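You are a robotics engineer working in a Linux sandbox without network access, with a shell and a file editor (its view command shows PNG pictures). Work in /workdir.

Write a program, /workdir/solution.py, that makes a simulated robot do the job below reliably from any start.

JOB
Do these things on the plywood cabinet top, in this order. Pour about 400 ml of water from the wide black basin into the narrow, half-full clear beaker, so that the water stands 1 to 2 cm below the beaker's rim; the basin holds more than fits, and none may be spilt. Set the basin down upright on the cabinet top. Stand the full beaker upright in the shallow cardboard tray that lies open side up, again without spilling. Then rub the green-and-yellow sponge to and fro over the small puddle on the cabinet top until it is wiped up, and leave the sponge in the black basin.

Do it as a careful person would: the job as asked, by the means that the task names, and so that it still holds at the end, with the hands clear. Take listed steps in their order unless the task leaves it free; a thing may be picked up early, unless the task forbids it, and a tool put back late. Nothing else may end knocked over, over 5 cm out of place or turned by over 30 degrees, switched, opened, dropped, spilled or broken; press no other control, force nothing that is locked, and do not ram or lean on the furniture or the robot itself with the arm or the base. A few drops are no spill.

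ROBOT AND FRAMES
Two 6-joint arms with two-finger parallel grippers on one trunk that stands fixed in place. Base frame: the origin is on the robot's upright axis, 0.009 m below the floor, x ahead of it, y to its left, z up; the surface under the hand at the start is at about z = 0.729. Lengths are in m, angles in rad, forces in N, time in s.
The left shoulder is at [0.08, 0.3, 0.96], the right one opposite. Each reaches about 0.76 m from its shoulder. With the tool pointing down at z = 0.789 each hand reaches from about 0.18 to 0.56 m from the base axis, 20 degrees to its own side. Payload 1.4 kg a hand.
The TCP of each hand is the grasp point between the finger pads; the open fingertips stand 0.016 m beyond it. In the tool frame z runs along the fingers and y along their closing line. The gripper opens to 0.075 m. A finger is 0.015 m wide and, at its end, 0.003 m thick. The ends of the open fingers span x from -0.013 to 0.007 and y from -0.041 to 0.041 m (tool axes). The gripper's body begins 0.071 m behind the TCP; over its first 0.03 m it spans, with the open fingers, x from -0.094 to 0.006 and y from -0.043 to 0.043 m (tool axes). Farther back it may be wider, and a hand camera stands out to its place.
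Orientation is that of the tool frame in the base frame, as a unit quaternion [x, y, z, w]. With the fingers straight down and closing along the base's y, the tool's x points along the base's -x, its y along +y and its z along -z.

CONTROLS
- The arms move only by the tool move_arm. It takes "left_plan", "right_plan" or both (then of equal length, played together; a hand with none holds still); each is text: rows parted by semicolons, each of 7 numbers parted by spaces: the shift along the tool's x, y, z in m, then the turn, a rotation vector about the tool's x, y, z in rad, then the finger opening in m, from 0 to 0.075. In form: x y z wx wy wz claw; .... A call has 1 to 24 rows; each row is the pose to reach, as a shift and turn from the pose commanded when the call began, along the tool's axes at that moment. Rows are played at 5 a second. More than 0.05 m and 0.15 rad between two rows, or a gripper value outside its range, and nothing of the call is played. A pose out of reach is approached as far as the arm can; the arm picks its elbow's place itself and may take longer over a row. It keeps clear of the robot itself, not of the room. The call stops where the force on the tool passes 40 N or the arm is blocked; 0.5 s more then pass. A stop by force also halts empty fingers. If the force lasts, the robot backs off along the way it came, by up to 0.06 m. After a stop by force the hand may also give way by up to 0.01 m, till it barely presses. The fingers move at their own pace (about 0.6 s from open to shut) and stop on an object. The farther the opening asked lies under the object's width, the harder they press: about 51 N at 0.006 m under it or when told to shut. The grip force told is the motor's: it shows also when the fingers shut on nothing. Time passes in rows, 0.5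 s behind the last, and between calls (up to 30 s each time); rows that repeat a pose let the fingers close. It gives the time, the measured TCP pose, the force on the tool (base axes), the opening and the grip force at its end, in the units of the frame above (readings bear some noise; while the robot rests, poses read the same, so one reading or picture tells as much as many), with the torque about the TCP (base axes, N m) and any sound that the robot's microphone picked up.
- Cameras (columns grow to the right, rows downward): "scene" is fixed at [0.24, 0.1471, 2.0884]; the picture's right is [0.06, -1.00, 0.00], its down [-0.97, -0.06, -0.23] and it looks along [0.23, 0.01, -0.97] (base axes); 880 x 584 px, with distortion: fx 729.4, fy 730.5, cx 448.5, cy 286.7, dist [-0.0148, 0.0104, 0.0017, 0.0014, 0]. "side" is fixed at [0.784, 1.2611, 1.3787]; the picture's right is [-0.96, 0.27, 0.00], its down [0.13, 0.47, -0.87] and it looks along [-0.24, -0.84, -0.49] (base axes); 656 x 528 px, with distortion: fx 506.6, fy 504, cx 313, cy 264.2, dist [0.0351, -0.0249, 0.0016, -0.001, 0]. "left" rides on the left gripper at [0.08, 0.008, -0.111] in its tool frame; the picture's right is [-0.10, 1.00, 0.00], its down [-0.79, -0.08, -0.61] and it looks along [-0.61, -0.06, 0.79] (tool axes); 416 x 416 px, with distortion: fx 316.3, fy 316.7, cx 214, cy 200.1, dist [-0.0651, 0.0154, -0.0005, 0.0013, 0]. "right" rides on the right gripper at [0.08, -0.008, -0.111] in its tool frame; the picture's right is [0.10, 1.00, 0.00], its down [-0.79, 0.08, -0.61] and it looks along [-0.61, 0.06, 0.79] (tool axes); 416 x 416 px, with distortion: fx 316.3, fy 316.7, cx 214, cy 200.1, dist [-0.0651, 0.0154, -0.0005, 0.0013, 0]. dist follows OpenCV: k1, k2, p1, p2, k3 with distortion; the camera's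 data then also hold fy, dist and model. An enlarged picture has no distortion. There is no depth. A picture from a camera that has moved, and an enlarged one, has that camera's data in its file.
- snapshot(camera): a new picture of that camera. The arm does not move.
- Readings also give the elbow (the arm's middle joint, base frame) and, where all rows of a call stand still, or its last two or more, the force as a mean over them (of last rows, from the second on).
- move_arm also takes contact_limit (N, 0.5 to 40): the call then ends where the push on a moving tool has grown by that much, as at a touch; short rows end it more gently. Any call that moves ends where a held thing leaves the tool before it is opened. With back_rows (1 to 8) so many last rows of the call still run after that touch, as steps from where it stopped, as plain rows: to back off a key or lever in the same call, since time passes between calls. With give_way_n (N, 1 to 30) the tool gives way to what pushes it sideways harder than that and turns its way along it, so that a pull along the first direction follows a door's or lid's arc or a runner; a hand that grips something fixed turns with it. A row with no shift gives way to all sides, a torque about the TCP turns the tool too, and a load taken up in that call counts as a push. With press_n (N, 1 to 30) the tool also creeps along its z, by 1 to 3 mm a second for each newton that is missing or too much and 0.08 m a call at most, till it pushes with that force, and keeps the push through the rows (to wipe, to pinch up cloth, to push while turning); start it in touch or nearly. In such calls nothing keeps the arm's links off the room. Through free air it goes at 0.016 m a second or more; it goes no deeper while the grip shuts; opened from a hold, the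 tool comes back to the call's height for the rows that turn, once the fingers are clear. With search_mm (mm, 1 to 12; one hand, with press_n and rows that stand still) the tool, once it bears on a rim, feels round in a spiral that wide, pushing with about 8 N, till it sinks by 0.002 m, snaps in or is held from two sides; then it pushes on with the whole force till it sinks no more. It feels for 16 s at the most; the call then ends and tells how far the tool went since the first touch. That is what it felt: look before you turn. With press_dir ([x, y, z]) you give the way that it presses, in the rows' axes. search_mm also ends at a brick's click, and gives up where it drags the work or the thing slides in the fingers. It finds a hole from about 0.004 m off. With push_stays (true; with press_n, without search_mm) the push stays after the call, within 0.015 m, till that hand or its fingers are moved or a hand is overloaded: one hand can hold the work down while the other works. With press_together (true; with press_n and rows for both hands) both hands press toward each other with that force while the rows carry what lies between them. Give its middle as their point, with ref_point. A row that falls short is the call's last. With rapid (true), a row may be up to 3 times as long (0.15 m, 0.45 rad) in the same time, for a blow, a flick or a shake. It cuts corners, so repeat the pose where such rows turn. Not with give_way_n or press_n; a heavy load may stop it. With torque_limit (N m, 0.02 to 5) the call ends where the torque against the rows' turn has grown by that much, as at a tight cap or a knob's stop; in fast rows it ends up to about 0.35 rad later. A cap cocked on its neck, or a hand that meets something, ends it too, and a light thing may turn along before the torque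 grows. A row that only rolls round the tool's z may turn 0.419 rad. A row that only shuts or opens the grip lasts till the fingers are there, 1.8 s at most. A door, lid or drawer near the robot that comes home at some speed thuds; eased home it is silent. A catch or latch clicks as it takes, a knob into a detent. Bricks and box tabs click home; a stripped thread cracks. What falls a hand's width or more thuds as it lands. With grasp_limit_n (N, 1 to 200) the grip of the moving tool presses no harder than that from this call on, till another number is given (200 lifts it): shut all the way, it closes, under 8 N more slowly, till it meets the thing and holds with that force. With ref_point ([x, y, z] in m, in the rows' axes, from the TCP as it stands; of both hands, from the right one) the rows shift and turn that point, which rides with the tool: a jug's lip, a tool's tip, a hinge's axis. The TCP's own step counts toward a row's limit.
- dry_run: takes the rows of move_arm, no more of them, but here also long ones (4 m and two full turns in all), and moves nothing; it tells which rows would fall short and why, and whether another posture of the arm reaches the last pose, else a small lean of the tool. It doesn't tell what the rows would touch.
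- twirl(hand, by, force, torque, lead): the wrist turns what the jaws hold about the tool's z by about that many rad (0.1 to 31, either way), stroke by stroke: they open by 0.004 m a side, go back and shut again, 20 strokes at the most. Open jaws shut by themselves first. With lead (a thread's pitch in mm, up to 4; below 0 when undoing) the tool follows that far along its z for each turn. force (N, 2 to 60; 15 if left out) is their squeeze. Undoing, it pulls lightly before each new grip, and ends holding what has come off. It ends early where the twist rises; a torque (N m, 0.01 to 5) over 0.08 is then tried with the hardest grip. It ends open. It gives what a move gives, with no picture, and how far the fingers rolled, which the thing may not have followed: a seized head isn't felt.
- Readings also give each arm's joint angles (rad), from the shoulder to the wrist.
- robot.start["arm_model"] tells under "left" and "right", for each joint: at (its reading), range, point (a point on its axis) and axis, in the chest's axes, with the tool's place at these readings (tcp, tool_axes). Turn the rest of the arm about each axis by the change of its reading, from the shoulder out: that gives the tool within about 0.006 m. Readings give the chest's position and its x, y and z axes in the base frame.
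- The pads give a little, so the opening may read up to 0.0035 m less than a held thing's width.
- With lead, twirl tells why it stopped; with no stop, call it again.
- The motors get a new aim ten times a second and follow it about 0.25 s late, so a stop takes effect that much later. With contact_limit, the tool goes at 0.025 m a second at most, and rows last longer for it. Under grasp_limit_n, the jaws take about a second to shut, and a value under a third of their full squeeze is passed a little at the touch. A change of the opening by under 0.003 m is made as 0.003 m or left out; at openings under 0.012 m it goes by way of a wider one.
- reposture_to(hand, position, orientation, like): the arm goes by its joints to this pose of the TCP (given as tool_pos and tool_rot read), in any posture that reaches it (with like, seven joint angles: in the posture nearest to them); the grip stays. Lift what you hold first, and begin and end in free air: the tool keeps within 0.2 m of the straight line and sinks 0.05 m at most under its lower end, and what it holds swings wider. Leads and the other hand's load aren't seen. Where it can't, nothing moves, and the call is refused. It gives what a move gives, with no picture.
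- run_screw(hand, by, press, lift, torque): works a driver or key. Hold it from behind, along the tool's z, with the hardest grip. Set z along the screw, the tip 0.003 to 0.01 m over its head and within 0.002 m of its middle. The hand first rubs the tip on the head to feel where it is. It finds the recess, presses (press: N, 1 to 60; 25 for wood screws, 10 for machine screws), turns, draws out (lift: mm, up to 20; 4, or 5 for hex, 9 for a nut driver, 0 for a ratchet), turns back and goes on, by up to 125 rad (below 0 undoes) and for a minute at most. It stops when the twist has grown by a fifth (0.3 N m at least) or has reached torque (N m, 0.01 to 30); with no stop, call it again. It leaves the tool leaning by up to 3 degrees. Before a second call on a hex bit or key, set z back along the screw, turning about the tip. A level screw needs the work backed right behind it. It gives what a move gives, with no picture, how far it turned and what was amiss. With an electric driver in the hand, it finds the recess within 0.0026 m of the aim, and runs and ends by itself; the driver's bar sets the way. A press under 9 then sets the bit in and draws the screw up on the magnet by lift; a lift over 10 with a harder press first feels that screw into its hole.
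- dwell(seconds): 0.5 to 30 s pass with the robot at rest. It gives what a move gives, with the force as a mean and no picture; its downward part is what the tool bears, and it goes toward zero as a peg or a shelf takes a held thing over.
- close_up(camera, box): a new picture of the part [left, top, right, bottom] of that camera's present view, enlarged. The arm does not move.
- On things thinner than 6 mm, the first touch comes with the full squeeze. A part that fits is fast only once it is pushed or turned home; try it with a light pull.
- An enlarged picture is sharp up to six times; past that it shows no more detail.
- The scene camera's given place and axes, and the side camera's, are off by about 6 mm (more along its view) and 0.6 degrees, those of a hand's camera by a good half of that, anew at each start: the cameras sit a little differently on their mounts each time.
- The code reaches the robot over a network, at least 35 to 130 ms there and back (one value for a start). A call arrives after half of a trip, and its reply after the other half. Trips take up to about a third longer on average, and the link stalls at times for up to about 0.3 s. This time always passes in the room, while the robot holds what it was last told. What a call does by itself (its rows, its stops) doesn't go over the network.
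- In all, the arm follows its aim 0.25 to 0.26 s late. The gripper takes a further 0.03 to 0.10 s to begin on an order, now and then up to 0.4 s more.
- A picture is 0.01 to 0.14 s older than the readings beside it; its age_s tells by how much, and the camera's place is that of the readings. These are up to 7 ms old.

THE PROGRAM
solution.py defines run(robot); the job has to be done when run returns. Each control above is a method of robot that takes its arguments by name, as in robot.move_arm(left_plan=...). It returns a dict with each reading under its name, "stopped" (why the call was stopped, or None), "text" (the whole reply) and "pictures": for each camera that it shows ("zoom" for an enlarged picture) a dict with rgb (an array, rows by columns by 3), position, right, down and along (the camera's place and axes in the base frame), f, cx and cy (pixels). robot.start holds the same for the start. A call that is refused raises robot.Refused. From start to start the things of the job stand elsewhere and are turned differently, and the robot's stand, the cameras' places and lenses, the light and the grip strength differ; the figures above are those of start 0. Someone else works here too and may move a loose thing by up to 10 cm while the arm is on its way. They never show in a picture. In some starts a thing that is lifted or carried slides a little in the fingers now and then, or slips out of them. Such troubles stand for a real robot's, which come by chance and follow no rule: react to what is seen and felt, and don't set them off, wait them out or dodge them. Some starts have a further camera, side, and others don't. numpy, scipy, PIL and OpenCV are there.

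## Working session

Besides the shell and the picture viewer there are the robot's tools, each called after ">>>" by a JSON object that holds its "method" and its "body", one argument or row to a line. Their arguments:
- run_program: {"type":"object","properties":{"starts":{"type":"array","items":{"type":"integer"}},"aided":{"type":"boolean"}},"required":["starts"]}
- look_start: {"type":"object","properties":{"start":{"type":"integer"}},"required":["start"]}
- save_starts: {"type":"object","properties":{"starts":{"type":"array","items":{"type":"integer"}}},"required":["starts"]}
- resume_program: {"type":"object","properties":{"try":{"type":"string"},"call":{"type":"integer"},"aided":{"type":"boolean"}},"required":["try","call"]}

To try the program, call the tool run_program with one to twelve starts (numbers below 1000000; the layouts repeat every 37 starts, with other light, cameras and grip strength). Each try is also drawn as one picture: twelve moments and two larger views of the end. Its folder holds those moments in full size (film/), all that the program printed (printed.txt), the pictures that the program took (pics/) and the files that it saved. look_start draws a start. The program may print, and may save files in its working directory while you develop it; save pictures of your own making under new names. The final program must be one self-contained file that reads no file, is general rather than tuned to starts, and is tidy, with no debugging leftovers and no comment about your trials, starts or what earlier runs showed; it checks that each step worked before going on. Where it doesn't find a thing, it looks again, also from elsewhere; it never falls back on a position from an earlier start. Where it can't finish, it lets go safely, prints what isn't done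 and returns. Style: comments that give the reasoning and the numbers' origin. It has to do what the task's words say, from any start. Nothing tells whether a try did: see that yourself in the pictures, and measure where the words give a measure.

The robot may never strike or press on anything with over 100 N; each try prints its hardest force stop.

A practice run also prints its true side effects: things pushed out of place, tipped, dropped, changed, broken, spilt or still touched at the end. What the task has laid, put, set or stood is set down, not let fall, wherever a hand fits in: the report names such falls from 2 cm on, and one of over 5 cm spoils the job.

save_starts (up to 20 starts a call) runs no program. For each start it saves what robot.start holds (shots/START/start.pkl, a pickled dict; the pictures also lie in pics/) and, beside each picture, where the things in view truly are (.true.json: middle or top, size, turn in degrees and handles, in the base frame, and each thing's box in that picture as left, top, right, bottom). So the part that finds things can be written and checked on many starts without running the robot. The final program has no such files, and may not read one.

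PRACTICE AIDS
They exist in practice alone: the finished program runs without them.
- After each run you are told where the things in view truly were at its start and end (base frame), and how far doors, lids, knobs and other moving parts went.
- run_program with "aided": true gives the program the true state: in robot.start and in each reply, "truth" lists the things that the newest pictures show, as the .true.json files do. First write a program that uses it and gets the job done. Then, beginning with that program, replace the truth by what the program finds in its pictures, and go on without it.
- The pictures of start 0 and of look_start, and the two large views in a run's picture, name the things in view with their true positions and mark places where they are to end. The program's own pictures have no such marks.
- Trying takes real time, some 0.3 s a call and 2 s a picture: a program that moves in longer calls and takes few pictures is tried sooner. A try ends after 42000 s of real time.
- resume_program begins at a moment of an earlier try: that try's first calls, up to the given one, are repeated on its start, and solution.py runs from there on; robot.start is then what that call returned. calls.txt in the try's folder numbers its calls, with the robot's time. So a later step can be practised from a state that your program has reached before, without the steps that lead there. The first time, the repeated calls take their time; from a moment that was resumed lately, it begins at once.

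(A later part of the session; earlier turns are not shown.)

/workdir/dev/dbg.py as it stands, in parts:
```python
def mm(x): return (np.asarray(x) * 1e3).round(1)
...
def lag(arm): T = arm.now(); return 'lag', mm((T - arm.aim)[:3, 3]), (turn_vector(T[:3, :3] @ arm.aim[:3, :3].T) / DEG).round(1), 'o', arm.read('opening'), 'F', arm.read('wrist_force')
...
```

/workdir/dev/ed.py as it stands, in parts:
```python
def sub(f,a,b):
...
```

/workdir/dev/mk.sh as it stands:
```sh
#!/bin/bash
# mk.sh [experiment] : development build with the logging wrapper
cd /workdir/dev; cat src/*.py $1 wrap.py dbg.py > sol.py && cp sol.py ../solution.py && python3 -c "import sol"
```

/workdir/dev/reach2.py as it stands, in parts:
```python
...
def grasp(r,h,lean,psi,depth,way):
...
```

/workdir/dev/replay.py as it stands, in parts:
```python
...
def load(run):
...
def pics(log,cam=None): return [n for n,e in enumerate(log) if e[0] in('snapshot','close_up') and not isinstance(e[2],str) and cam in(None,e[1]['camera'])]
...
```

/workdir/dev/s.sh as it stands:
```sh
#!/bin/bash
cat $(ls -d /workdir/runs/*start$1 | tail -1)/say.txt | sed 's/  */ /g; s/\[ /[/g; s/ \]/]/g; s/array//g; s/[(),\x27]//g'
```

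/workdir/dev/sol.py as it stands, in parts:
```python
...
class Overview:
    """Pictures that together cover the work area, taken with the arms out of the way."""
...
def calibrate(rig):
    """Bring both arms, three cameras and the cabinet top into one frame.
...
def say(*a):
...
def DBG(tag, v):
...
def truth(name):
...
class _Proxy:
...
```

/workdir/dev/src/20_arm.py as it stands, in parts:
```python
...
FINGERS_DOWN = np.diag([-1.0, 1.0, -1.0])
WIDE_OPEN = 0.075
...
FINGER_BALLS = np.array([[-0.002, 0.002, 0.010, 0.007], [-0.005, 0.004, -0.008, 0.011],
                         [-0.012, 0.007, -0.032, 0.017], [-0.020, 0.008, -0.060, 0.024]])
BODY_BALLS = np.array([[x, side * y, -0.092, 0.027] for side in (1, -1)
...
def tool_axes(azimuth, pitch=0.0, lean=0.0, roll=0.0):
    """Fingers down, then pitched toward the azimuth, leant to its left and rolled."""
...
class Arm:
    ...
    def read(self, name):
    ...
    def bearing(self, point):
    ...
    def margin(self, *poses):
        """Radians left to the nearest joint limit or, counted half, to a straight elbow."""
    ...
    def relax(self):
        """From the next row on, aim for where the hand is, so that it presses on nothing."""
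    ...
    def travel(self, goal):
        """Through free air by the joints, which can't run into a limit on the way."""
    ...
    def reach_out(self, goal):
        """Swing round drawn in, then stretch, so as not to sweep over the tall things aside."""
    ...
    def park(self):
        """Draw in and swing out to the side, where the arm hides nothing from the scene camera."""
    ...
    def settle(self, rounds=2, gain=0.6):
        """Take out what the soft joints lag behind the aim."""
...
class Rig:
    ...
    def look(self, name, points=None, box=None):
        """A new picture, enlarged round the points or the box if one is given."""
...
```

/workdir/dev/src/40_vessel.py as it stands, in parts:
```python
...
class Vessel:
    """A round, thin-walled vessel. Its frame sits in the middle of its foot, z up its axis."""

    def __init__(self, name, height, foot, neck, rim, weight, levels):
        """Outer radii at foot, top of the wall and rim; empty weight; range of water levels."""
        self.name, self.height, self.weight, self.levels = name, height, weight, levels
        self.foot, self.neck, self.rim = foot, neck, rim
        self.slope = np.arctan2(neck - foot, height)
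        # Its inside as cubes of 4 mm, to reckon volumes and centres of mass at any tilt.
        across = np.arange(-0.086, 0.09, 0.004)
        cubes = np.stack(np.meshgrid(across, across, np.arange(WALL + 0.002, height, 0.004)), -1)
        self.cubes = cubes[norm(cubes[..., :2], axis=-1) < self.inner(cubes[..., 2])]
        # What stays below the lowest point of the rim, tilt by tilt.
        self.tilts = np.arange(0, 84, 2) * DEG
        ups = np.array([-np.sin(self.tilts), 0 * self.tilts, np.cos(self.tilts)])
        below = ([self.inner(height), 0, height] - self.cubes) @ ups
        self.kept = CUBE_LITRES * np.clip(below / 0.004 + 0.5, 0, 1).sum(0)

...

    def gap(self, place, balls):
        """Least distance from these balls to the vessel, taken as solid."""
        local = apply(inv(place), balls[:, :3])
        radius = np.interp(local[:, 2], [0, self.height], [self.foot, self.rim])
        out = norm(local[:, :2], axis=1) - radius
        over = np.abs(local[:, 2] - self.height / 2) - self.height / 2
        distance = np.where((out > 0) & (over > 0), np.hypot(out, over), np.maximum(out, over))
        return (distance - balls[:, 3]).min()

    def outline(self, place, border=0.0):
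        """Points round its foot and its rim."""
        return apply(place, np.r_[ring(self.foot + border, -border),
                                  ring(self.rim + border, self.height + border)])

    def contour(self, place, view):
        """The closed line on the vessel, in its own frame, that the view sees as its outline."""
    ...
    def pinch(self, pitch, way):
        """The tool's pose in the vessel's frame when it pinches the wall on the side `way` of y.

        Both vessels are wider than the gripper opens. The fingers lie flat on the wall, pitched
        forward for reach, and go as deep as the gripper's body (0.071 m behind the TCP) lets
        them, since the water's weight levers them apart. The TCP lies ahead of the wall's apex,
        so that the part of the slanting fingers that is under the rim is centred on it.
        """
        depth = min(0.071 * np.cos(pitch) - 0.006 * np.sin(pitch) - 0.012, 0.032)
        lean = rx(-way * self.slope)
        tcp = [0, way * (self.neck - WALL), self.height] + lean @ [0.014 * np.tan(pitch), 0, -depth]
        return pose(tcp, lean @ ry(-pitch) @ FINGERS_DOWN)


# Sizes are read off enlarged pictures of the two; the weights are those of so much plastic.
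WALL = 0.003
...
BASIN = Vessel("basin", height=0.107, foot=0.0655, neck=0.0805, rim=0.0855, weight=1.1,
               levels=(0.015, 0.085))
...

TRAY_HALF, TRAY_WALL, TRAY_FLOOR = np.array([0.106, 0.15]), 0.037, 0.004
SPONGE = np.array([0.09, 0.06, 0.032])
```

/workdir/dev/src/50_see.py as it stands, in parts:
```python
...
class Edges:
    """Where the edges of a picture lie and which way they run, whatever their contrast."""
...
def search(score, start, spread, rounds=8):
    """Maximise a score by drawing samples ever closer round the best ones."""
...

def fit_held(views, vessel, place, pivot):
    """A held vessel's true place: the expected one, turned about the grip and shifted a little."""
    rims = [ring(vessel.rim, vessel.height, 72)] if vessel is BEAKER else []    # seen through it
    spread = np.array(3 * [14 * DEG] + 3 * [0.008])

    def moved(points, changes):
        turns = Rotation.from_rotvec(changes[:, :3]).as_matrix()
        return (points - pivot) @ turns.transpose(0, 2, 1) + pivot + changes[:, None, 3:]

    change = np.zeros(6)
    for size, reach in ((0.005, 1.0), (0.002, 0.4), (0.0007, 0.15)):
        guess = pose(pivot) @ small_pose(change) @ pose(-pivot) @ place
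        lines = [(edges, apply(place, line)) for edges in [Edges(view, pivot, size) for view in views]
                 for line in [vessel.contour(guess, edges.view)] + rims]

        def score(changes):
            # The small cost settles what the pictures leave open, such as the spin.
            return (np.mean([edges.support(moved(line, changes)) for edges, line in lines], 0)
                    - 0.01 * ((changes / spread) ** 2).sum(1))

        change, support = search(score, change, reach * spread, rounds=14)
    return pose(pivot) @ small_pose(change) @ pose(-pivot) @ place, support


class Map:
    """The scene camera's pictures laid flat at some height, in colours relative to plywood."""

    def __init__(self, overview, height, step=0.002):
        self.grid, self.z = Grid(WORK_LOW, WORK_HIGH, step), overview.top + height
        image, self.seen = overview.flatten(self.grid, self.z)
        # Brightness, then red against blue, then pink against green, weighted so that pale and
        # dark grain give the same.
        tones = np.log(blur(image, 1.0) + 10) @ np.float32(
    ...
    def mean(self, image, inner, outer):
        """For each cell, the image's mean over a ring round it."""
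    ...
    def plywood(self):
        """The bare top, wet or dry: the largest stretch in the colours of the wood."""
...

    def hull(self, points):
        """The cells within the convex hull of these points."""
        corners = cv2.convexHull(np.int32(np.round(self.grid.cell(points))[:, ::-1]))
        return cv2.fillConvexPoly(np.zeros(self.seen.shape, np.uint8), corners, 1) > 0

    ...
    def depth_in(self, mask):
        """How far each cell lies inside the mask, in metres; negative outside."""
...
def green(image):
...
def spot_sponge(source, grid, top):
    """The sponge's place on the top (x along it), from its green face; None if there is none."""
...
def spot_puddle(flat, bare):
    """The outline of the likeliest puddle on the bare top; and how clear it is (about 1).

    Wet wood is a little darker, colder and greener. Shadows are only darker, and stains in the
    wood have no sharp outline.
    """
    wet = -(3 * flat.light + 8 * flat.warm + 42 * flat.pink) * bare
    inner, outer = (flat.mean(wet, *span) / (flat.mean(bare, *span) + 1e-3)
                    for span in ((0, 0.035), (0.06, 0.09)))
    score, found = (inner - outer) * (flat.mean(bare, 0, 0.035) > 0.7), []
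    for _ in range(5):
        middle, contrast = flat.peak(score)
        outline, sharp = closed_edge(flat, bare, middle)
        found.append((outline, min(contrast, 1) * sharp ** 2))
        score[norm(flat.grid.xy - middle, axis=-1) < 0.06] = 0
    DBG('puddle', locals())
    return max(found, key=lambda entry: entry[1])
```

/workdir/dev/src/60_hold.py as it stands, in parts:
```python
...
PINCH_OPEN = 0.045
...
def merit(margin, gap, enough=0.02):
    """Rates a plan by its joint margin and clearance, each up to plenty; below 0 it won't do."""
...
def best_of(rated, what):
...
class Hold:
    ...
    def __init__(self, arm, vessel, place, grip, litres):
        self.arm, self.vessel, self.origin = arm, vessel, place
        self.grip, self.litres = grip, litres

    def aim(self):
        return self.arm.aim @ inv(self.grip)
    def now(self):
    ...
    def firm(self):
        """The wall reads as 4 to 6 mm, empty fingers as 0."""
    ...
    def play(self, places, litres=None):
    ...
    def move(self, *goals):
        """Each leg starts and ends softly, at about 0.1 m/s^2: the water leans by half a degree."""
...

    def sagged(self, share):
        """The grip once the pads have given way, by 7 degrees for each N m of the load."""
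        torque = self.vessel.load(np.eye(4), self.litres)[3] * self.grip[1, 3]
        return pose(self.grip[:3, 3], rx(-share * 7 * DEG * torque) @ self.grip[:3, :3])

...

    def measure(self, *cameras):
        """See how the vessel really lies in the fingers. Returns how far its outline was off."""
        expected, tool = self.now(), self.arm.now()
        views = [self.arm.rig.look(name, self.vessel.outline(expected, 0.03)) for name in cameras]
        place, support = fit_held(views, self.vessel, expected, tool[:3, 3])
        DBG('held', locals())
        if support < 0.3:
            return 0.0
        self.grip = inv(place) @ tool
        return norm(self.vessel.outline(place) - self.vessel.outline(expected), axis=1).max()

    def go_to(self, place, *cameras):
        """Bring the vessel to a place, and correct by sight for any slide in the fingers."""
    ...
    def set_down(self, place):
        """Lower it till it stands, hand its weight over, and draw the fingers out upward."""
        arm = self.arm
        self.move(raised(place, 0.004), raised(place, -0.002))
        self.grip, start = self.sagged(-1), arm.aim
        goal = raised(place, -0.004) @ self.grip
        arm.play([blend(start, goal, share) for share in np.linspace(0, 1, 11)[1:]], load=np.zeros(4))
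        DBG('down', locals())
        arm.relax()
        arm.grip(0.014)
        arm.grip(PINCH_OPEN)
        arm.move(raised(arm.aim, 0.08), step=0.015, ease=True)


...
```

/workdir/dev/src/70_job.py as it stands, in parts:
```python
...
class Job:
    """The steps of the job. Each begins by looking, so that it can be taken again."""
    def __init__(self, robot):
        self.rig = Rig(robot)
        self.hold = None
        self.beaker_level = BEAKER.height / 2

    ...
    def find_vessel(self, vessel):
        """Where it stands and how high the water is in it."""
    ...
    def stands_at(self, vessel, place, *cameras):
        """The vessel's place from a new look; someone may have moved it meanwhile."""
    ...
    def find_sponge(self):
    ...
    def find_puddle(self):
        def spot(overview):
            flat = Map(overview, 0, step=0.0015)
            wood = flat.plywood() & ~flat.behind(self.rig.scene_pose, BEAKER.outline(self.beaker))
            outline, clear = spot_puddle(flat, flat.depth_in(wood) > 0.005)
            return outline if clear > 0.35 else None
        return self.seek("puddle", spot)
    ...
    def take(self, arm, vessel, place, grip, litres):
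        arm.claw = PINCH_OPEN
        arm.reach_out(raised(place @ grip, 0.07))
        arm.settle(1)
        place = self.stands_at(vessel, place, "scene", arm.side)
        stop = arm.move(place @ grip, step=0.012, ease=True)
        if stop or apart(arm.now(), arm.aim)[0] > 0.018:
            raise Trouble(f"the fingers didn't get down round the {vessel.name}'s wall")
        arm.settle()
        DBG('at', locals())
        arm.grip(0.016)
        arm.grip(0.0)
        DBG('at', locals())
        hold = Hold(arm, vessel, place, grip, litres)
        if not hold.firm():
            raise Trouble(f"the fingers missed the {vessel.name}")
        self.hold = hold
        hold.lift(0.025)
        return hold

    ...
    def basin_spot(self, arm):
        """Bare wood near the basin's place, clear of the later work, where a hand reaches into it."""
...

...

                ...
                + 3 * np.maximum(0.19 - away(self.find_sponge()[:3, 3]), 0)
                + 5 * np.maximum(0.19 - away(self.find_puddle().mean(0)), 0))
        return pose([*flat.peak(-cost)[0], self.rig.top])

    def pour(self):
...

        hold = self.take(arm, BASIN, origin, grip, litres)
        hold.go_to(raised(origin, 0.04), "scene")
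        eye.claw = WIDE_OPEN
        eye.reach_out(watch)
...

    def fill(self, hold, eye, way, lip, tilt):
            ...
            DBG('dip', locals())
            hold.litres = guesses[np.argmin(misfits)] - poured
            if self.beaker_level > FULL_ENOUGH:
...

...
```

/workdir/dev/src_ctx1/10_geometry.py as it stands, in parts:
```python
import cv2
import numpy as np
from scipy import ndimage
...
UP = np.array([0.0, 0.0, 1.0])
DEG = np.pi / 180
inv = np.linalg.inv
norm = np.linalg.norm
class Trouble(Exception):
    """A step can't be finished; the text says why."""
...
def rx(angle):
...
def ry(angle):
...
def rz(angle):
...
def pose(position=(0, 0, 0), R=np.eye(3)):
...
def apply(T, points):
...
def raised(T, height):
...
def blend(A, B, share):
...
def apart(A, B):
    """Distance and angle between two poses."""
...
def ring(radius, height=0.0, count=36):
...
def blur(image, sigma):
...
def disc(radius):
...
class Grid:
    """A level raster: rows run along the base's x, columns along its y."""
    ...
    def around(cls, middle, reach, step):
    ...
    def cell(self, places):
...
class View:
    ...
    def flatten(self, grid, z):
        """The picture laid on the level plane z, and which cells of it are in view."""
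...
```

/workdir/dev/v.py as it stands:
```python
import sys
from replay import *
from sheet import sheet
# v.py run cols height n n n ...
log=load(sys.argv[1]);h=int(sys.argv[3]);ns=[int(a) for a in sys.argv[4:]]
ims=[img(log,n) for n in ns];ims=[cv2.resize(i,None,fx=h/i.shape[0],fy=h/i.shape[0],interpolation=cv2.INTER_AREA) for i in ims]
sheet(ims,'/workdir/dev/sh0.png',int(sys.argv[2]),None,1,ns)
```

```bash
cd /workdir/dev; sed -i "s/s\/ \\\\\]\/\]\/g'/s\/ \\\\]\/]\/g; s\/array\/\/g; s\/[(),\\\\x27]\/\/g'/" s.sh; ./s.sh 19
```

```text
[34 60s] calib rms [0.9 0.6 0.5 0.9 0.6 1.4 0.5 0.5 0.9 0.6] top 0.7256 true [0.728 0.196 0.727] scene [-0. -0.5 -0.9 -0.3 -0.2 -1.]
[34 60s] right dq [0.3 0.6 -0.3 -4.9 -0.1 2.8] seat [-3.2 -2.7 -5.5] tips [1.1 -35.7 1.4 42.2]
[34 60s] left dq [-0.2 0.5 -0.5 -2.6 -0.3 -1.9] seat [1.3 -0.7 -2.7] tips [3.8 -41.6 3.5 38.4]
[39 60s] found basin [0.6872 0.1284] fit 0.91 0.59 level 51.0 0.59 err [1.2 2.4 -1.9] tilt 0.0 0
[40 60s] found beaker [0.5287 -0.0781] fit 0.83 0.72 level 73.8 0.88 err [-0.3 0.9 -1.4] tilt 0.0 0
[40 60s] puddle [[0.44 0.03] 0.99 [0.56 -0.02] 0.28]
[40 60s] best pick up the basin and pour from it 0.69
[40 60s] best watch the beaker 1.01
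[40 60s] plan pitch 45 yaws [17 -15] spot [0.636 0.142] [-118 -120]
[44 73s] stands basin scene 0.68 [1.3 -0.6 0.]
[47 78s] at lag [-0.7 0.1 -0.4] [0. 0. 0.1] o 0.0449 F [-0.4 -0.5 1.]
[49 80s] at lag [2.8 -5.4 3.9] [-1.4 -1. -0.3] o 0.0099 F [-5.5 0.7 0.]
[53 85s] held 0.88 rot [-1. 3.6 -5.] shift [-9.1 -1.5 0.1] lag [2.1 -0.7 -3.9] o 0.0099 err [1.4 0.7 3.] tilt 4.1 1
[55 87s] held 0.9 rot [0.8 -1.3 -1.8] shift [-4.7 -2.6 -3.3] lag [5.1 -0. 1.8] o 0.0099 err [2.6 2.9 4.9] tilt 1.8 3
[57 89s] held 0.9 rot [0.4 -0.6 -1.9] shift [-3.5 -1.1 -3.2] lag [5.5 1.9 1.7] o 0.0099 err [2.4 2.8 7.4] tilt 1.6 2
[62 96s] stands beaker scene 0.72 [0.1 0. 0.]
[66 102s] held 0.54 rot [0.1 -1.8 2.5] shift [-0. 1.7 13.1] lag [-1.1 -0.3 -3.7] o 0.0093 err [3.2 3.7 2.2] tilt 25.0 27
[69 104s] held 0.56 rot [0.4 -0.1 -1.8] shift [-1.2 -0.2 -1.3] lag [-0.5 -0. 4.9] o 0.0093 err [2.2 3.5 2.4] tilt 24.8 26
[74 109s] held 0.59 rot [0.5 -0.1 -0.7] shift [0.1 1.9 1.5] lag [0.4 -0.2 5.] o 0.0093 err [2.2 3.  -0.1] tilt 29.5 30
[77 111s] level right 74.0 0.74 0.71 [0.1 0.3 3.3]
[80 119s] level right 111.8 0.74 0.76 [0.4 0.5 3.]
[80 119s] DIP litres 0.663 wanted 0.256 poured 0.306 infer 0.713 tilts [29.2 54.8 39.2] 19
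[83 120s] held 0.65 rot [2. 1.9 3.8] shift [5.3 2.1 0.6] lag [0.9 0.9 -1.4] o 0.0075 err [1.9 2.1 -0.1] tilt 39.6 40
[86 122s] held 0.66 rot [-0.1 0.2 0.4] shift [0.4 -0. -0.1] lag [0.7 -0.1 0.1] o 0.0075 err [1. 2. -0.] tilt 39.0 39
[89 125s] level right 112.0 0.75 0.77 [0. 0.2 3.3]
[92 132s] level right 122.5 0.75 0.76 [0.1 0.2 3.1]
[92 132s] DIP litres 0.407 wanted 0.106 poured 0.089 infer 0.387 tilts [39.1 60. 44.5] 17
[98 142s] held 0.63 rot [0.1 4.8 -6.5] shift [-9.5 -0.3 1.5] lag [-0.6 -1.5 4.8] o 0.0075 err [0.7 2.6 2.] tilt 4.5 3
[101 144s] held 0.68 rot [-0.1 0.2 -4.4] shift [-5.1 -4.1 0.4] lag [0.3 -2.5 0.3] o 0.0075 err [1.1 2.4 1.1] tilt 1.0 1
[104 146s] held 0.67 rot [-1.6 0.8 -1.4] shift [-1.4 0.4 3.7] lag [-1.9 -2.2 -2.6] o 0.0075 err [-0.8 1.1 -0.7] tilt 2.4 1
[109 154s] down lag [-0.6 -0.8 6.6] [-1.4 0.3 -0.] o 0.0075 F [0.9 0.7 5.1]
[121 168s] found basin [0.6401 0.1423] fit 0.87 0.61 level 23.3 0.69 err [1.1 2.3 -1.9] tilt 0.0 0
[122 168s] found beaker [0.5288 -0.0781] fit 0.79 0.7 level 123.0 0.69 err [-0.2 0.9 -1.4] tilt 0.0 0
[122 168s] tray [0.592 -0.356] 0.82 [-3. -0.]
[122 168s] best carry the beaker to the tray 0.97
[122 168s] plan pitch 30 yaws [25 -11] spot [0.5965 -0.3378] []
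[126 178s] stands beaker scene 0.66 [-0.1 0.3 0.]
[129 182s] at lag [-0.1 -0.2 -0.9] [-0.2 0.1 -0.] o 0.0449 F [-6.1 -2.7 0.7]
[131 184s] at lag [1.4 1.1 -1.2] [-0. -0.3 0.6] o 0.0055 F [0.7 0.9 0.1]
[136 190s] held 0.6 rot [5.9 -0.5 -10.4] shift [-3.3 0.1 -3.5] lag [0.5 -1. -4.5] o 0.0055 err [1.9 3.4 4.4] tilt 6.2 6
[139 193s] held 0.54 rot [0.5 0.4 -0.2] shift [-0.5 3.1 -1.] lag [3.9 -2.2 0.4] o 0.0055 err [0.9 3.9 5.6] tilt 0.7 0
[145 202s] held 0.65 rot [-1. -0.5 3.1] shift [2. -4.7 0.2] lag [2.3 -1.4 9.1] o 0.0055 err [1.2 -1.  2.2] tilt 2.0 1
[148 204s] held 0.62 rot [-0.6 0.2 1.9] shift [-1.7 -0.8 -1.1] lag [0.2 0.5 6.2] o 0.0055 err [0.1 -1.2 3.2] tilt 0.8 1
[153 212s] down lag [-0.9 4. 8.6] [1.8 -0.9 0.] o 0.0055 F [-4.9 0.1 2.4]
[163 221s] found beaker [0.5982 -0.3425] fit 0.76 0.73 level 122.0 0.63 err [-0.8 -4.5 -5.4] tilt 0.0 1
[163 221s] puddle [[0.44 0.03] 0.98 [0.54 -0.18] 0.44]
[172 234s] lag [1.1 -0.3 0.3] [0. 0.1 -0.1] o 0.0751 F [-5.9 1.8 1.2]
[173 235s] 0.05 lag [1.9 -0.1 0.3] [-0.1 -0.1 -0.1] o 0.051 F [0.5 -0.2 1.4] 5.8
[174 236s] 0.04 lag [1.6 0. 1.4] [0. 0.1 -0.] o 0.0403 F [0.4 -0.2 1.] 8.4
[175 238s] 0.03 lag [1.5 0. 2.4] [0.1 0.3 -0.] o 0.0316 F [0.2 -0.1 2.6] 11.1
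[178 239s] lag [-1.4 0.8 -1.9] [0.1 0.5 -0.] o 0.0316 F [4.1 -1.8 -2.2]
[181 243s] touch lag [1.6 0.2 6.1] [-0.3 -0.4 0.2] o 0.0316 F [-4.5 3.2 2.3]
[183 246s] wiped lag [9.5 -11.2 12.2] [-2. -2.4 0.1] o 0.0316 F [10.7 -9.2 1.3] {name: sponge centre: [0.453 0.015 0.744] corners: [[0.493 -0.016 0.735] [0.493 0.045 0.732] [0.41 0.046 0.756] [0.411 -0.017 0.732]] top_z: 0.761}
[189 253s] touch lag [1.8 -0.1 5.8] [-0.3 -0.6 0.3] o 0.0316 F [1.7 -1.4 2.6]
[190 256s] wiped lag [8.1 -13.7 12.4] [-2.2 -2.1 -0.2] o 0.0316 F [9.1 -7.3 1.2] {name: sponge centre: [0.452 0.013 0.744] corners: [[0.492 -0.019 0.734] [0.492 0.043 0.732] [0.409 0.044 0.756] [0.41 -0.019 0.732]] top_z: 0.76}
[195 262s] touch lag [2.1 -1.8 4.9] [-0.3 -0.4 0.2] o 0.0316 F [-2.5 1.7 2.7]
[196 266s] wiped lag [6.6 -12.5 11.5] [-2. -1.9 0.1] o 0.0316 F [10.1 -8.1 1.7] {name: sponge centre: [0.45 0.014 0.744] corners: [[0.491 -0.016 0.733] [0.489 0.046 0.732] [0.407 0.045 0.756] [0.408 -0.018 0.732]] top_z: 0.76}
```

```bash
cd /workdir/dev; python3 -c "
from replay import *
log=load('start19'); print([(n,log[n][1]['camera']) for n in pics(log) if n>130 and log[n][1]['camera']!='scene' or n>165])"; python3 v.py start19 4 320 53 135 136 176 182 184 186 192
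```

```text
[(136, 'right'), (139, 'right'), (145, 'right'), (148, 'right'), (169, 'left'), (170, 'scene'), (176, 'left'), (178, 'left'), (182, 'side'), (184, 'side'), (186, 'scene'), (192, 'scene'), (198, 'scene')]
```

View /workdir/dev/sh0.png

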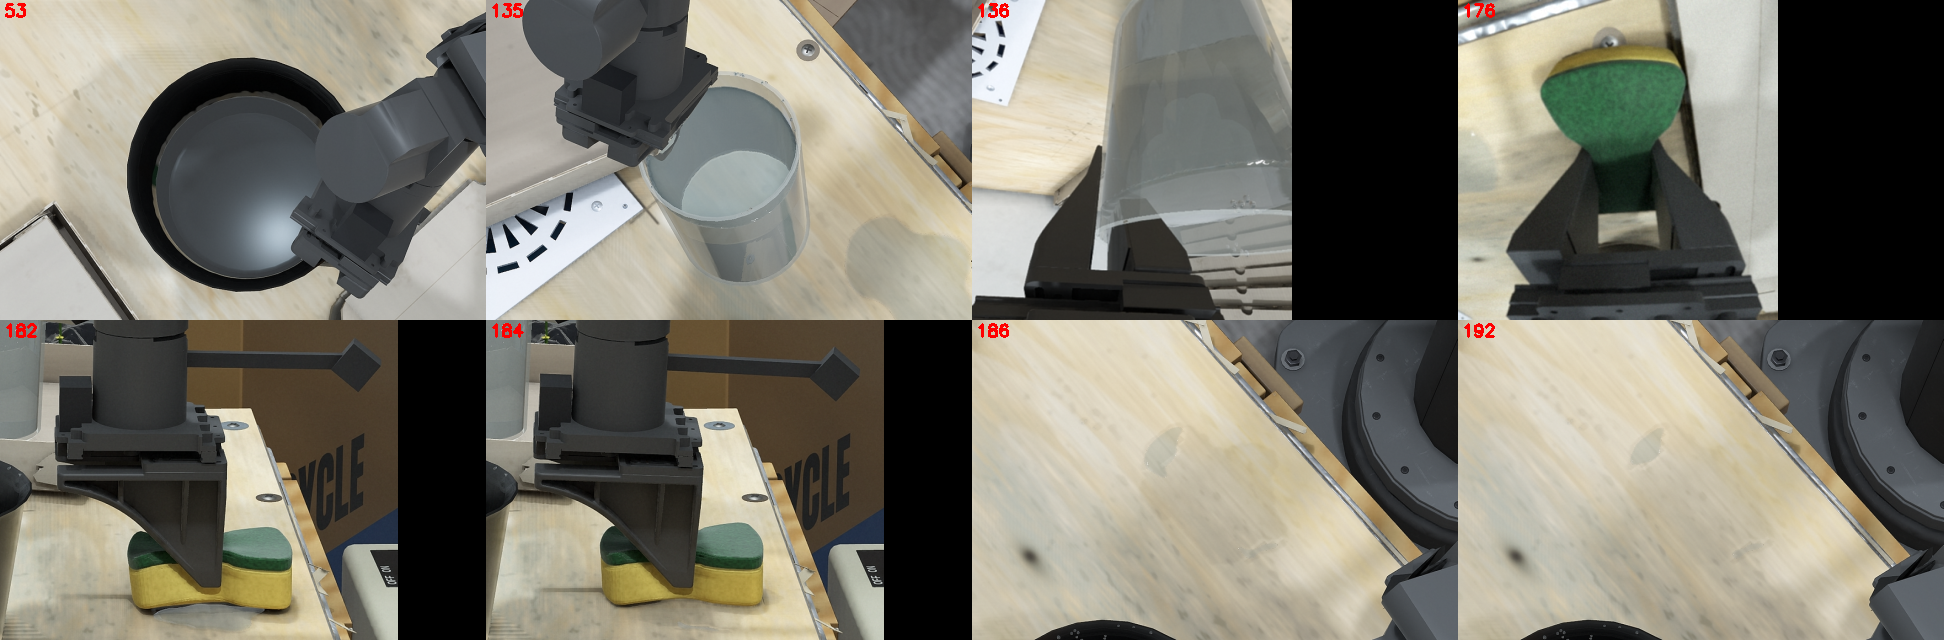

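```bash
cd /workdir/dev; python3 - <<'EOF'
from ed import sub
f='src/20_arm.py'
sub(f,"[-0.012, 0.007, -0.032, 0.017], [-0.020, 0.008, -0.060, 0.024]])","[-0.016, 0.005, -0.030, 0.020], [-0.016, 0.008, -0.060, 0.023],\n                         [-0.060, 0.005, -0.060, 0.022]])")
f='src/40_vessel.py'
s=open(f).read()
a=s.index('    def __init__');b=s.index('        # Its inside as cubes')
s=s[:a]+'''    def __init__(self, name, height, radii, grasp, weight, levels):
        self.name, self.height = name, height
        self.foot, neck, self.rim = radii       # outside: at the foot, atop the wall, of the rim
        self.grasp = grasp                      # the wall's radius and lean 3 cm under the rim
        self.weight = weight                    # empty, in N
        self.levels = levels                    # between these the water may stand
        self.slope = np.arctan2(neck - self.foot, height)
'''+s[b:]
a=s.index('    def gap(');b=s.index('    def outline(')
s=s[:a]+'''    def gap(self, place, balls, hollow=False):
        """Least distance from these balls to the vessel, taken as solid, or to its wall alone."""
        local = apply(inv(place), balls[:, :3])
        radius = np.interp(local[:, 2], [0, self.height], [self.foot, self.rim])
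        out = norm(local[:, :2], axis=1) - radius
        if hollow:
            out = np.abs(out + WALL) - WALL
        over = np.abs(local[:, 2] - self.height / 2) - self.height / 2
        distance = np.where((out > 0) & (over > 0), np.hypot(out, over), np.maximum(out, over))
        return (distance - balls[:, 3]).min()

'''+s[b:]
a=s.index('        lean = rx(-way');b=s.index('# Sizes are read')
s=s[:a]+'''        radius, lean = self.grasp[0], rx(-way * self.grasp[1])
        tcp = [0, way * radius, self.height - 0.03] + lean @ [0.014 * np.tan(pitch), 0, 0.03 - depth]
        return pose(tcp, lean @ ry(-pitch) @ FINGERS_DOWN)


'''+s[b:]
a=s.index('BASIN = ');b=s.index('TRAY_HALF,')
s=s[:a]+'''BASIN = Vessel("basin", 0.107, (0.0655, 0.0805, 0.0855), (0.074, 12 * DEG), 1.1, (0.012, 0.085))
BEAKER = Vessel("beaker", 0.140, (0.0495, 0.056, 0.056), (0.0525, 1 * DEG), 0.9, (0.055, 0.135))
'''+s[b:]
open(f,'w').write(s)

f='src/50_see.py'
s=open(f).read()
a=s.index('def fit_held(');b=s.index('class Map:')
s=s[:a]+'''def fit_held(views, vessel, place, pivot):
    """A held vessel's true place: the expected one, turned about the grip and slid a little.

    `pivot` is the grip in the vessel's frame. A slide round the wall changes nothing on a round
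    vessel, which leaves three turns and two shifts.
    """
    spread = np.array([12 * DEG, 16 * DEG, 16 * DEG, 0.006, 0.014])
    rims = [ring(vessel.rim, vessel.height, 72)] if vessel is BEAKER else []    # seen through it

    def moved(changes):
        T = np.tile(np.eye(4), (len(changes), 1, 1))
        T[:, :3, :3], T[:, 1:3, 3] = Rotation.from_rotvec(changes[:, :3]).as_matrix(), changes[:, 3:]
        return place @ pose(pivot) @ T @ pose(-pivot)

    def score(changes):
        T = moved(changes).transpose(0, 2, 1)
        supports = [edges.support(line @ T[:, :3, :3] + T[:, 3:, :3]) for edges, line in lines]
        return np.mean(supports, 0) - 0.04 * ((changes / spread) ** 2).sum(1)    # small is likelier

    change = np.zeros(5)
    for size, reach in ((0.005, 1.0), (0.002, 0.4), (0.0007, 0.15)):
        guess = moved(change[None])[0]
        lines = [(edges, line) for edges in [Edges(view, guess[:3, 3], size) for view in views]
                 for line in [vessel.contour(guess, edges.view)] + rims]
        change, support = search(score, change, reach * spread, rounds=16)
    return moved(change[None])[0], support


'''+s[b:]
s=s.replace('''    wet = -(3 * flat.light + 8 * flat.warm + 42 * flat.pink) * bare
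    inner, outer = (flat.mean(wet, *span)''','''    inner, outer = (flat.mean(flat.wet() * bare, *span)''')
s=s.replace('''(about 1).

    Wet wood is a little darker, colder and greener. Shadows are only darker, and stains in the
    wood have no sharp outline.
''','''(about 1).

    Stains in the wood have much the same colour, but no sharp outline.
''')
s=s.replace('''    def hull(self, points):''','''    def wet(self):
        """Rises by about 1 under water: it is darker, colder and greener, a shadow only darker."""
        return -(3 * self.light + 8 * self.warm + 42 * self.pink)

    def hull(self, points):''')
s+='''

def still_wet(before, after, outline):
    """The spots in or near the puddle's outline that are wet now, by the change of the picture."""
    corners = np.int32(np.round(before.grid.cell(outline))[:, ::-1])
    puddle = cv2.fillPoly(np.zeros(before.seen.shape, np.uint8), [corners], 1) > 0
    depth = before.depth_in(puddle)
    near = (depth > -0.05) & (before.depth_in(before.plywood() & after.plywood()) > 0.012)
    change = after.wet() - before.wet()
    change -= np.median(change[near & (depth < -0.008)])
    wet = np.uint8(near & (blur(change + puddle, 1.5) > 0.65))
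    DBG('wet', locals())
    return before.grid.xy[cv2.morphologyEx(wet, cv2.MORPH_OPEN, disc(3)) > 0]
'''
open(f,'w').write(s)

f='src/60_hold.py'
s=open(f).read()
a=s.index('    def sagged(');b=s.index('    def measure(')
s=s[:a]+'''    def shift_weight(self, place, load):
        """Between the top and the arm, over 1.6 s, so that the vessel neither swings nor drags."""
        start, goal = self.arm.aim, place @ self.grip
        self.arm.play([blend(start, goal, share) for share in np.linspace(0, 1, 9)[1:]], load=load)

    def lift(self, height):
        self.shift_weight(raised(self.origin, 0.004),
                          inv(self.grip) @ self.vessel.load(self.origin, self.litres))
        self.move(raised(self.origin, height))

'''+s[b:]
s=s.replace("fit_held(views, self.vessel, expected, tool[:3, 3])","fit_held(views, self.vessel, expected, self.grip[:3, 3])")
a=s.index('        self.grip, start = self.sagged(-1)');b=s.index("        DBG('down'")
s=s[:a]+"        self.shift_weight(raised(place, -0.004), np.zeros(4))\n"+s[b:]
s=s.replace('''        self.grip, self.litres = grip, litres
''','''        self.grip, self.litres = grip, litres
        self.retreat = []       # places by which to get back over the origin
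''')
open(f,'w').write(s)

f='src/70_job.py'
sub(f,'''        hold.lift(0.025)
''','''        hold.lift(0.03)
''')
sub(f,'''        hold.go_to(raised(origin, 0.04), "scene")
''','')
sub(f,"hold.litres = guesses[np.argmin(misfits)] - poured","hold.litres = (guesses.mean() + guesses[np.argmin(misfits)]) / 2 - poured")
sub(f,'''            return outline if clear > 0.35 else None''','''            return (outline, flat) if clear > 0.4 else None''')
sub(f,"self.find_puddle().mean(0)","self.find_puddle()[0].mean(0)")
sub(f,'''        self.hold = None
        self.beaker_level''','''        self.hold = None            # the vessel in a hand
        self.sponge_grip = None     # the tool's pose in the sponge's frame, while it is held
        self.wet = None             # spots still to be wiped
        self.beaker_level''')
open(f,'a').write('''
    # ---- step 3: wipe, and the sponge into the basin

    def free_of_vessels(self, arm, *tools):
        balls = arm.balls(*tools)
        return merit(arm.margin(*tools), min(BASIN.gap(self.basin, balls), BEAKER.gap(self.beaker, balls)))

    def check_sponge(self, arm, stop=None):
        """Squeezed to half its width the sponge pushes back with about 10 N."""
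        if arm.read("grip_force") < 3:
            raise Trouble("the sponge is not in the fingers")
        if stop:
            raise Trouble(f"the arm with the sponge was stopped: {stop}")

    def take_sponge(self, arm):
        sponge, arm.claw = self.find_sponge(), WIDE_OPEN
        # Across its width, the fingertips 1 cm above the top; pitched, it later reaches farther.
        grips = [(pitch, pose(0.026 * UP, tool_axes(flip, pitch)))
                 for flip in (0, np.pi) for pitch in np.array([-10, 0, 10, 20]) * DEG]
        grip = best_of([(self.free_of_vessels(arm, sponge @ grip, raised(sponge @ grip, 0.1))
                         * (1 + 0.3 * pitch), grip) for pitch, grip in grips], "pick up the sponge")
        arm.reach_out(raised(sponge @ grip, 0.1))
        arm.settle(1)
        seen = spot_sponge(self.rig.look(arm.side), Grid.around(sponge[:2, 3], 0.09, 0.001), self.rig.top)
        DBG('sponge', locals())
        if seen is None or apart(seen, sponge)[0] > 0.012 or abs(seen[:3, 0] @ sponge[:3, 1]) > 0.15:
            raise Trouble("the sponge is no longer where it was")
        sponge[:3, 3] = (sponge[:3, 3] + seen[:3, 3]) / 2
        arm.move(raised(sponge @ grip, 0.035), step=0.02)
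        arm.settle(1)
        arm.move(sponge @ grip, step=0.01)
        arm.settle(1)
        DBG('at', locals())
        if apart(arm.now(), arm.aim)[0] > 0.012:
            raise Trouble("the fingers didn't get down round the sponge")
        self.sponge, self.sponge_grip = sponge, inv(sponge) @ arm.now()
        if self.sponge_grip[1, 1] < 0:      # the same sponge, its x toward the gripper's body
            self.sponge, self.sponge_grip = sponge @ HALF_TURN, HALF_TURN @ self.sponge_grip
        arm.grip(0.032)
        self.check_sponge(arm, arm.move(raised(arm.aim, 0.05), step=0.015))

    def rub(self, arm, press):
        """To and fro along the fingers' closing line, in lanes that overlap by half and more."""
        plans = []
        for yaw in np.arange(-45, 46, 15) * DEG:
            frame = pose(self.rig.top * UP, rz(yaw))
            spots = self.wet @ frame[:2, :2]
            # The sponge trails by 2 cm, and only its middle wipes at the ends of a stroke.
            low, high = spots.min(0) - [-0.025, 0.02], spots.max(0) + [-0.025, 0.02]
            lanes = (np.linspace(high[0], low[0], int((high[0] - low[0]) / 0.04) + 2)
                     if high[0] > low[0] else [(low[0] + high[0]) / 2])
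            tools = [frame @ pose([x, y, -press]) @ self.sponge_grip
                     for x in lanes for y in [high[1], low[1]] * 2 + [high[1]]]
            plans.append((self.free_of_vessels(arm, *tools) * (1 - 0.3 * abs(yaw)), tools))
        tools = best_of(plans, "reach the puddle")
        self.check_sponge(arm, arm.travel(raised(tools[0], 0.05)))
        arm.settle(1)
        self.check_sponge(arm, arm.move(tools[0], step=0.012) or arm.move(*tools[1:], step=0.025))
        DBG('at', locals())
        self.check_sponge(arm, arm.move(raised(arm.aim, 0.1), step=0.02))

    def stow_sponge(self, arm):
        """Lower it as far into the basin as the hand fits, so that it is set down, not dropped."""
        self.basin, depth = self.find_vessel(BASIN)
        corners = SPONGE * [[x, y, z] for x in (-0.5, 0.5) for y in (-0.45, 0.45) for z in (0, 1)]
        plans = []
        for yaw in np.arange(-30, 31, 15) * DEG:
            frame = pose(self.basin[:3, 3], rz(arm.bearing(self.basin[:3, 3]) + yaw))
            for tilt, x, z in itertools.product(np.arange(0, 56, 5) * DEG, (-0.012, -0.004, 0.004),
                                                np.arange(0.008, 0.05, 0.008)):
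                place = pose([x, 0, 0], ry(-tilt)) @ pose(-SPONGE[2] / 2 * UP)
                place = frame @ raised(place, z - apply(place, corners)[:, 2].min())
                tools = [raised(place, height) @ self.sponge_grip for height in (0, 0.04, 0.135 - z)]
                balls = np.r_[arm.balls(*tools), np.c_[apply(place, corners), np.zeros(8)]]
                rating = merit(arm.margin(*tools), BASIN.gap(self.basin, balls, hollow=True), 0.007)
                plans.append((rating * np.exp(-15 * (tools[0][2, 3] - self.rig.top)), tools))
        low, _, high = best_of(plans, "reach into the basin")
        arm.reach_out(high)
        arm.settle(1)
        self.check_sponge(arm)
        shift = self.stands_at(BASIN, self.basin, "scene", arm.side) @ inv(self.basin)
        arm.move(shift @ low, step=0.015, ease=True)
        DBG('stow', locals())
        arm.relax()
        arm.grip(0.068)
        self.sponge_grip = None
        arm.move(shift @ high, step=0.015)

    def wipe(self):
        """wiping up the puddle and leaving the sponge in the basin"""
        arm = self.rig.left
        self.overview = Overview(self.rig)
        self.basin, _ = self.find_vessel(BASIN)
        if self.wet is None:
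            self.puddle, self.unwiped = self.find_puddle()
            self.wet = self.puddle
        if len(self.wet) == 0 and self.sponge_in_basin():
            return
        self.take_sponge(arm)
        # The soft arm turns a few millimetres of command below the top into about 4 N.
        for press in (0.005, 0.008, 0.012):
            if len(self.wet):
                self.rub(arm, press)
                self.overview = Overview(self.rig)
                self.wet = still_wet(self.unwiped, Map(self.overview, 0, step=0.0015), self.puddle)
                DBG('left', locals())
        self.stow_sponge(arm)
        self.overview = Overview(self.rig)
        if not self.sponge_in_basin():
            raise Trouble("the sponge doesn't lie in the basin")

    def sponge_in_basin(self):
        grid = Grid.around(self.basin[:2, 3], 0.07, 0.002)
        image, seen = self.overview.flatten(grid, self.rig.top + 0.04)
        inside = norm(grid.xy - self.basin[:2, 3], axis=-1) < BASIN.inner(0.04)
        return (green(image) & seen & inside).sum() * grid.step ** 2 > 0.2 * SPONGE[0] * SPONGE[1]

    # ---- when a step fails

    def let_go(self):
        """Put back what is held where it was taken from, and get both hands clear."""
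        hold, self.hold = self.hold, None
        if hold and hold.firm():
            hold.move(*hold.retreat, raised(hold.origin, 0.07))
            hold.set_down(hold.origin)
        for arm in self.rig.arms.values():
            if arm is self.rig.left and self.sponge_grip is not None:
                if arm.read("grip_force") > 3:
                    arm.travel(raised(self.sponge @ self.sponge_grip, 0.12))
                    arm.move(self.sponge @ self.sponge_grip, step=0.015)
                self.sponge_grip = None
                arm.grip(WIDE_OPEN)
            elif arm.claw < PINCH_OPEN:
                arm.grip(PINCH_OPEN)
            low = self.rig.top + 0.18 - arm.aim[2, 3]
            if low > 0:
                arm.move(raised(arm.aim, low), step=0.02)
            arm.park()


def run(robot):
    job = Job(robot)
    calibrate(job.rig)
    for step in (job.pour, job.stand_beaker, job.wipe):
        for _ in range(4):
            try:
                step()
                break
            except Trouble as trouble:
                print(f"Trouble in {step.__doc__}: {trouble}.")
                DBG('trouble', locals())
                job.let_go()
        else:
            print(f"Not done: {step.__doc__}.")
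            return
''')
sub('src/10_geometry.py','import cv2\n','import itertools\n\nimport cv2\n')
sub('src/10_geometry.py','DEG = np.pi / 180\n','HALF_TURN = np.diag([-1.0, -1.0, 1.0, 1.0])\nDEG = np.pi / 180\n')
open('dbg.py','a').write('''
def _dbg_trouble(v): say('TROUBLE', v['trouble'])
def _dbg_sponge(v): say('sponge', v['sponge'][:2, 3], 'hand-scene', v['seen'] is not None and mm((v['seen'] - v['sponge'])[:2, 3]), truth('sponge') and mm(v['sponge'][:2, 3] - truth('sponge')['centre'][:2]))
def _dbg_left(v): w = v['self'].wet; say('WET cm2', len(w) * 0.0225, w.mean(0) if len(w) else '')
def _dbg_stow(v): say('stow h', mm(v['low'][2, 3] - v['self'].rig.top), 'pitch', round(np.arccos(-v['low'][2, 2]) / DEG), *lag(v['arm']))
def _dbg_wet(v):
    i, j = np.int32(v['before'].grid.cell(v['outline'].mean(0))); w = np.s_[max(i - 70, 0):i + 70, j - 80:j + 80]
    ims = [np.clip(x[w], 0, 1)[::-1, ::-1] * 255 for x in (v['before'].light * 2 + 0.7, v['after'].light * 2 + 0.7, (blur(v['change'] + v['puddle'], 1.5) * 0.6 + 0.3) * v['near'])]
    cv2.imwrite('wet%d.png' % _Proxy.n, np.uint8(np.hstack(ims)))
''')
EOF
./mk.sh
```

```text
(no output)
```

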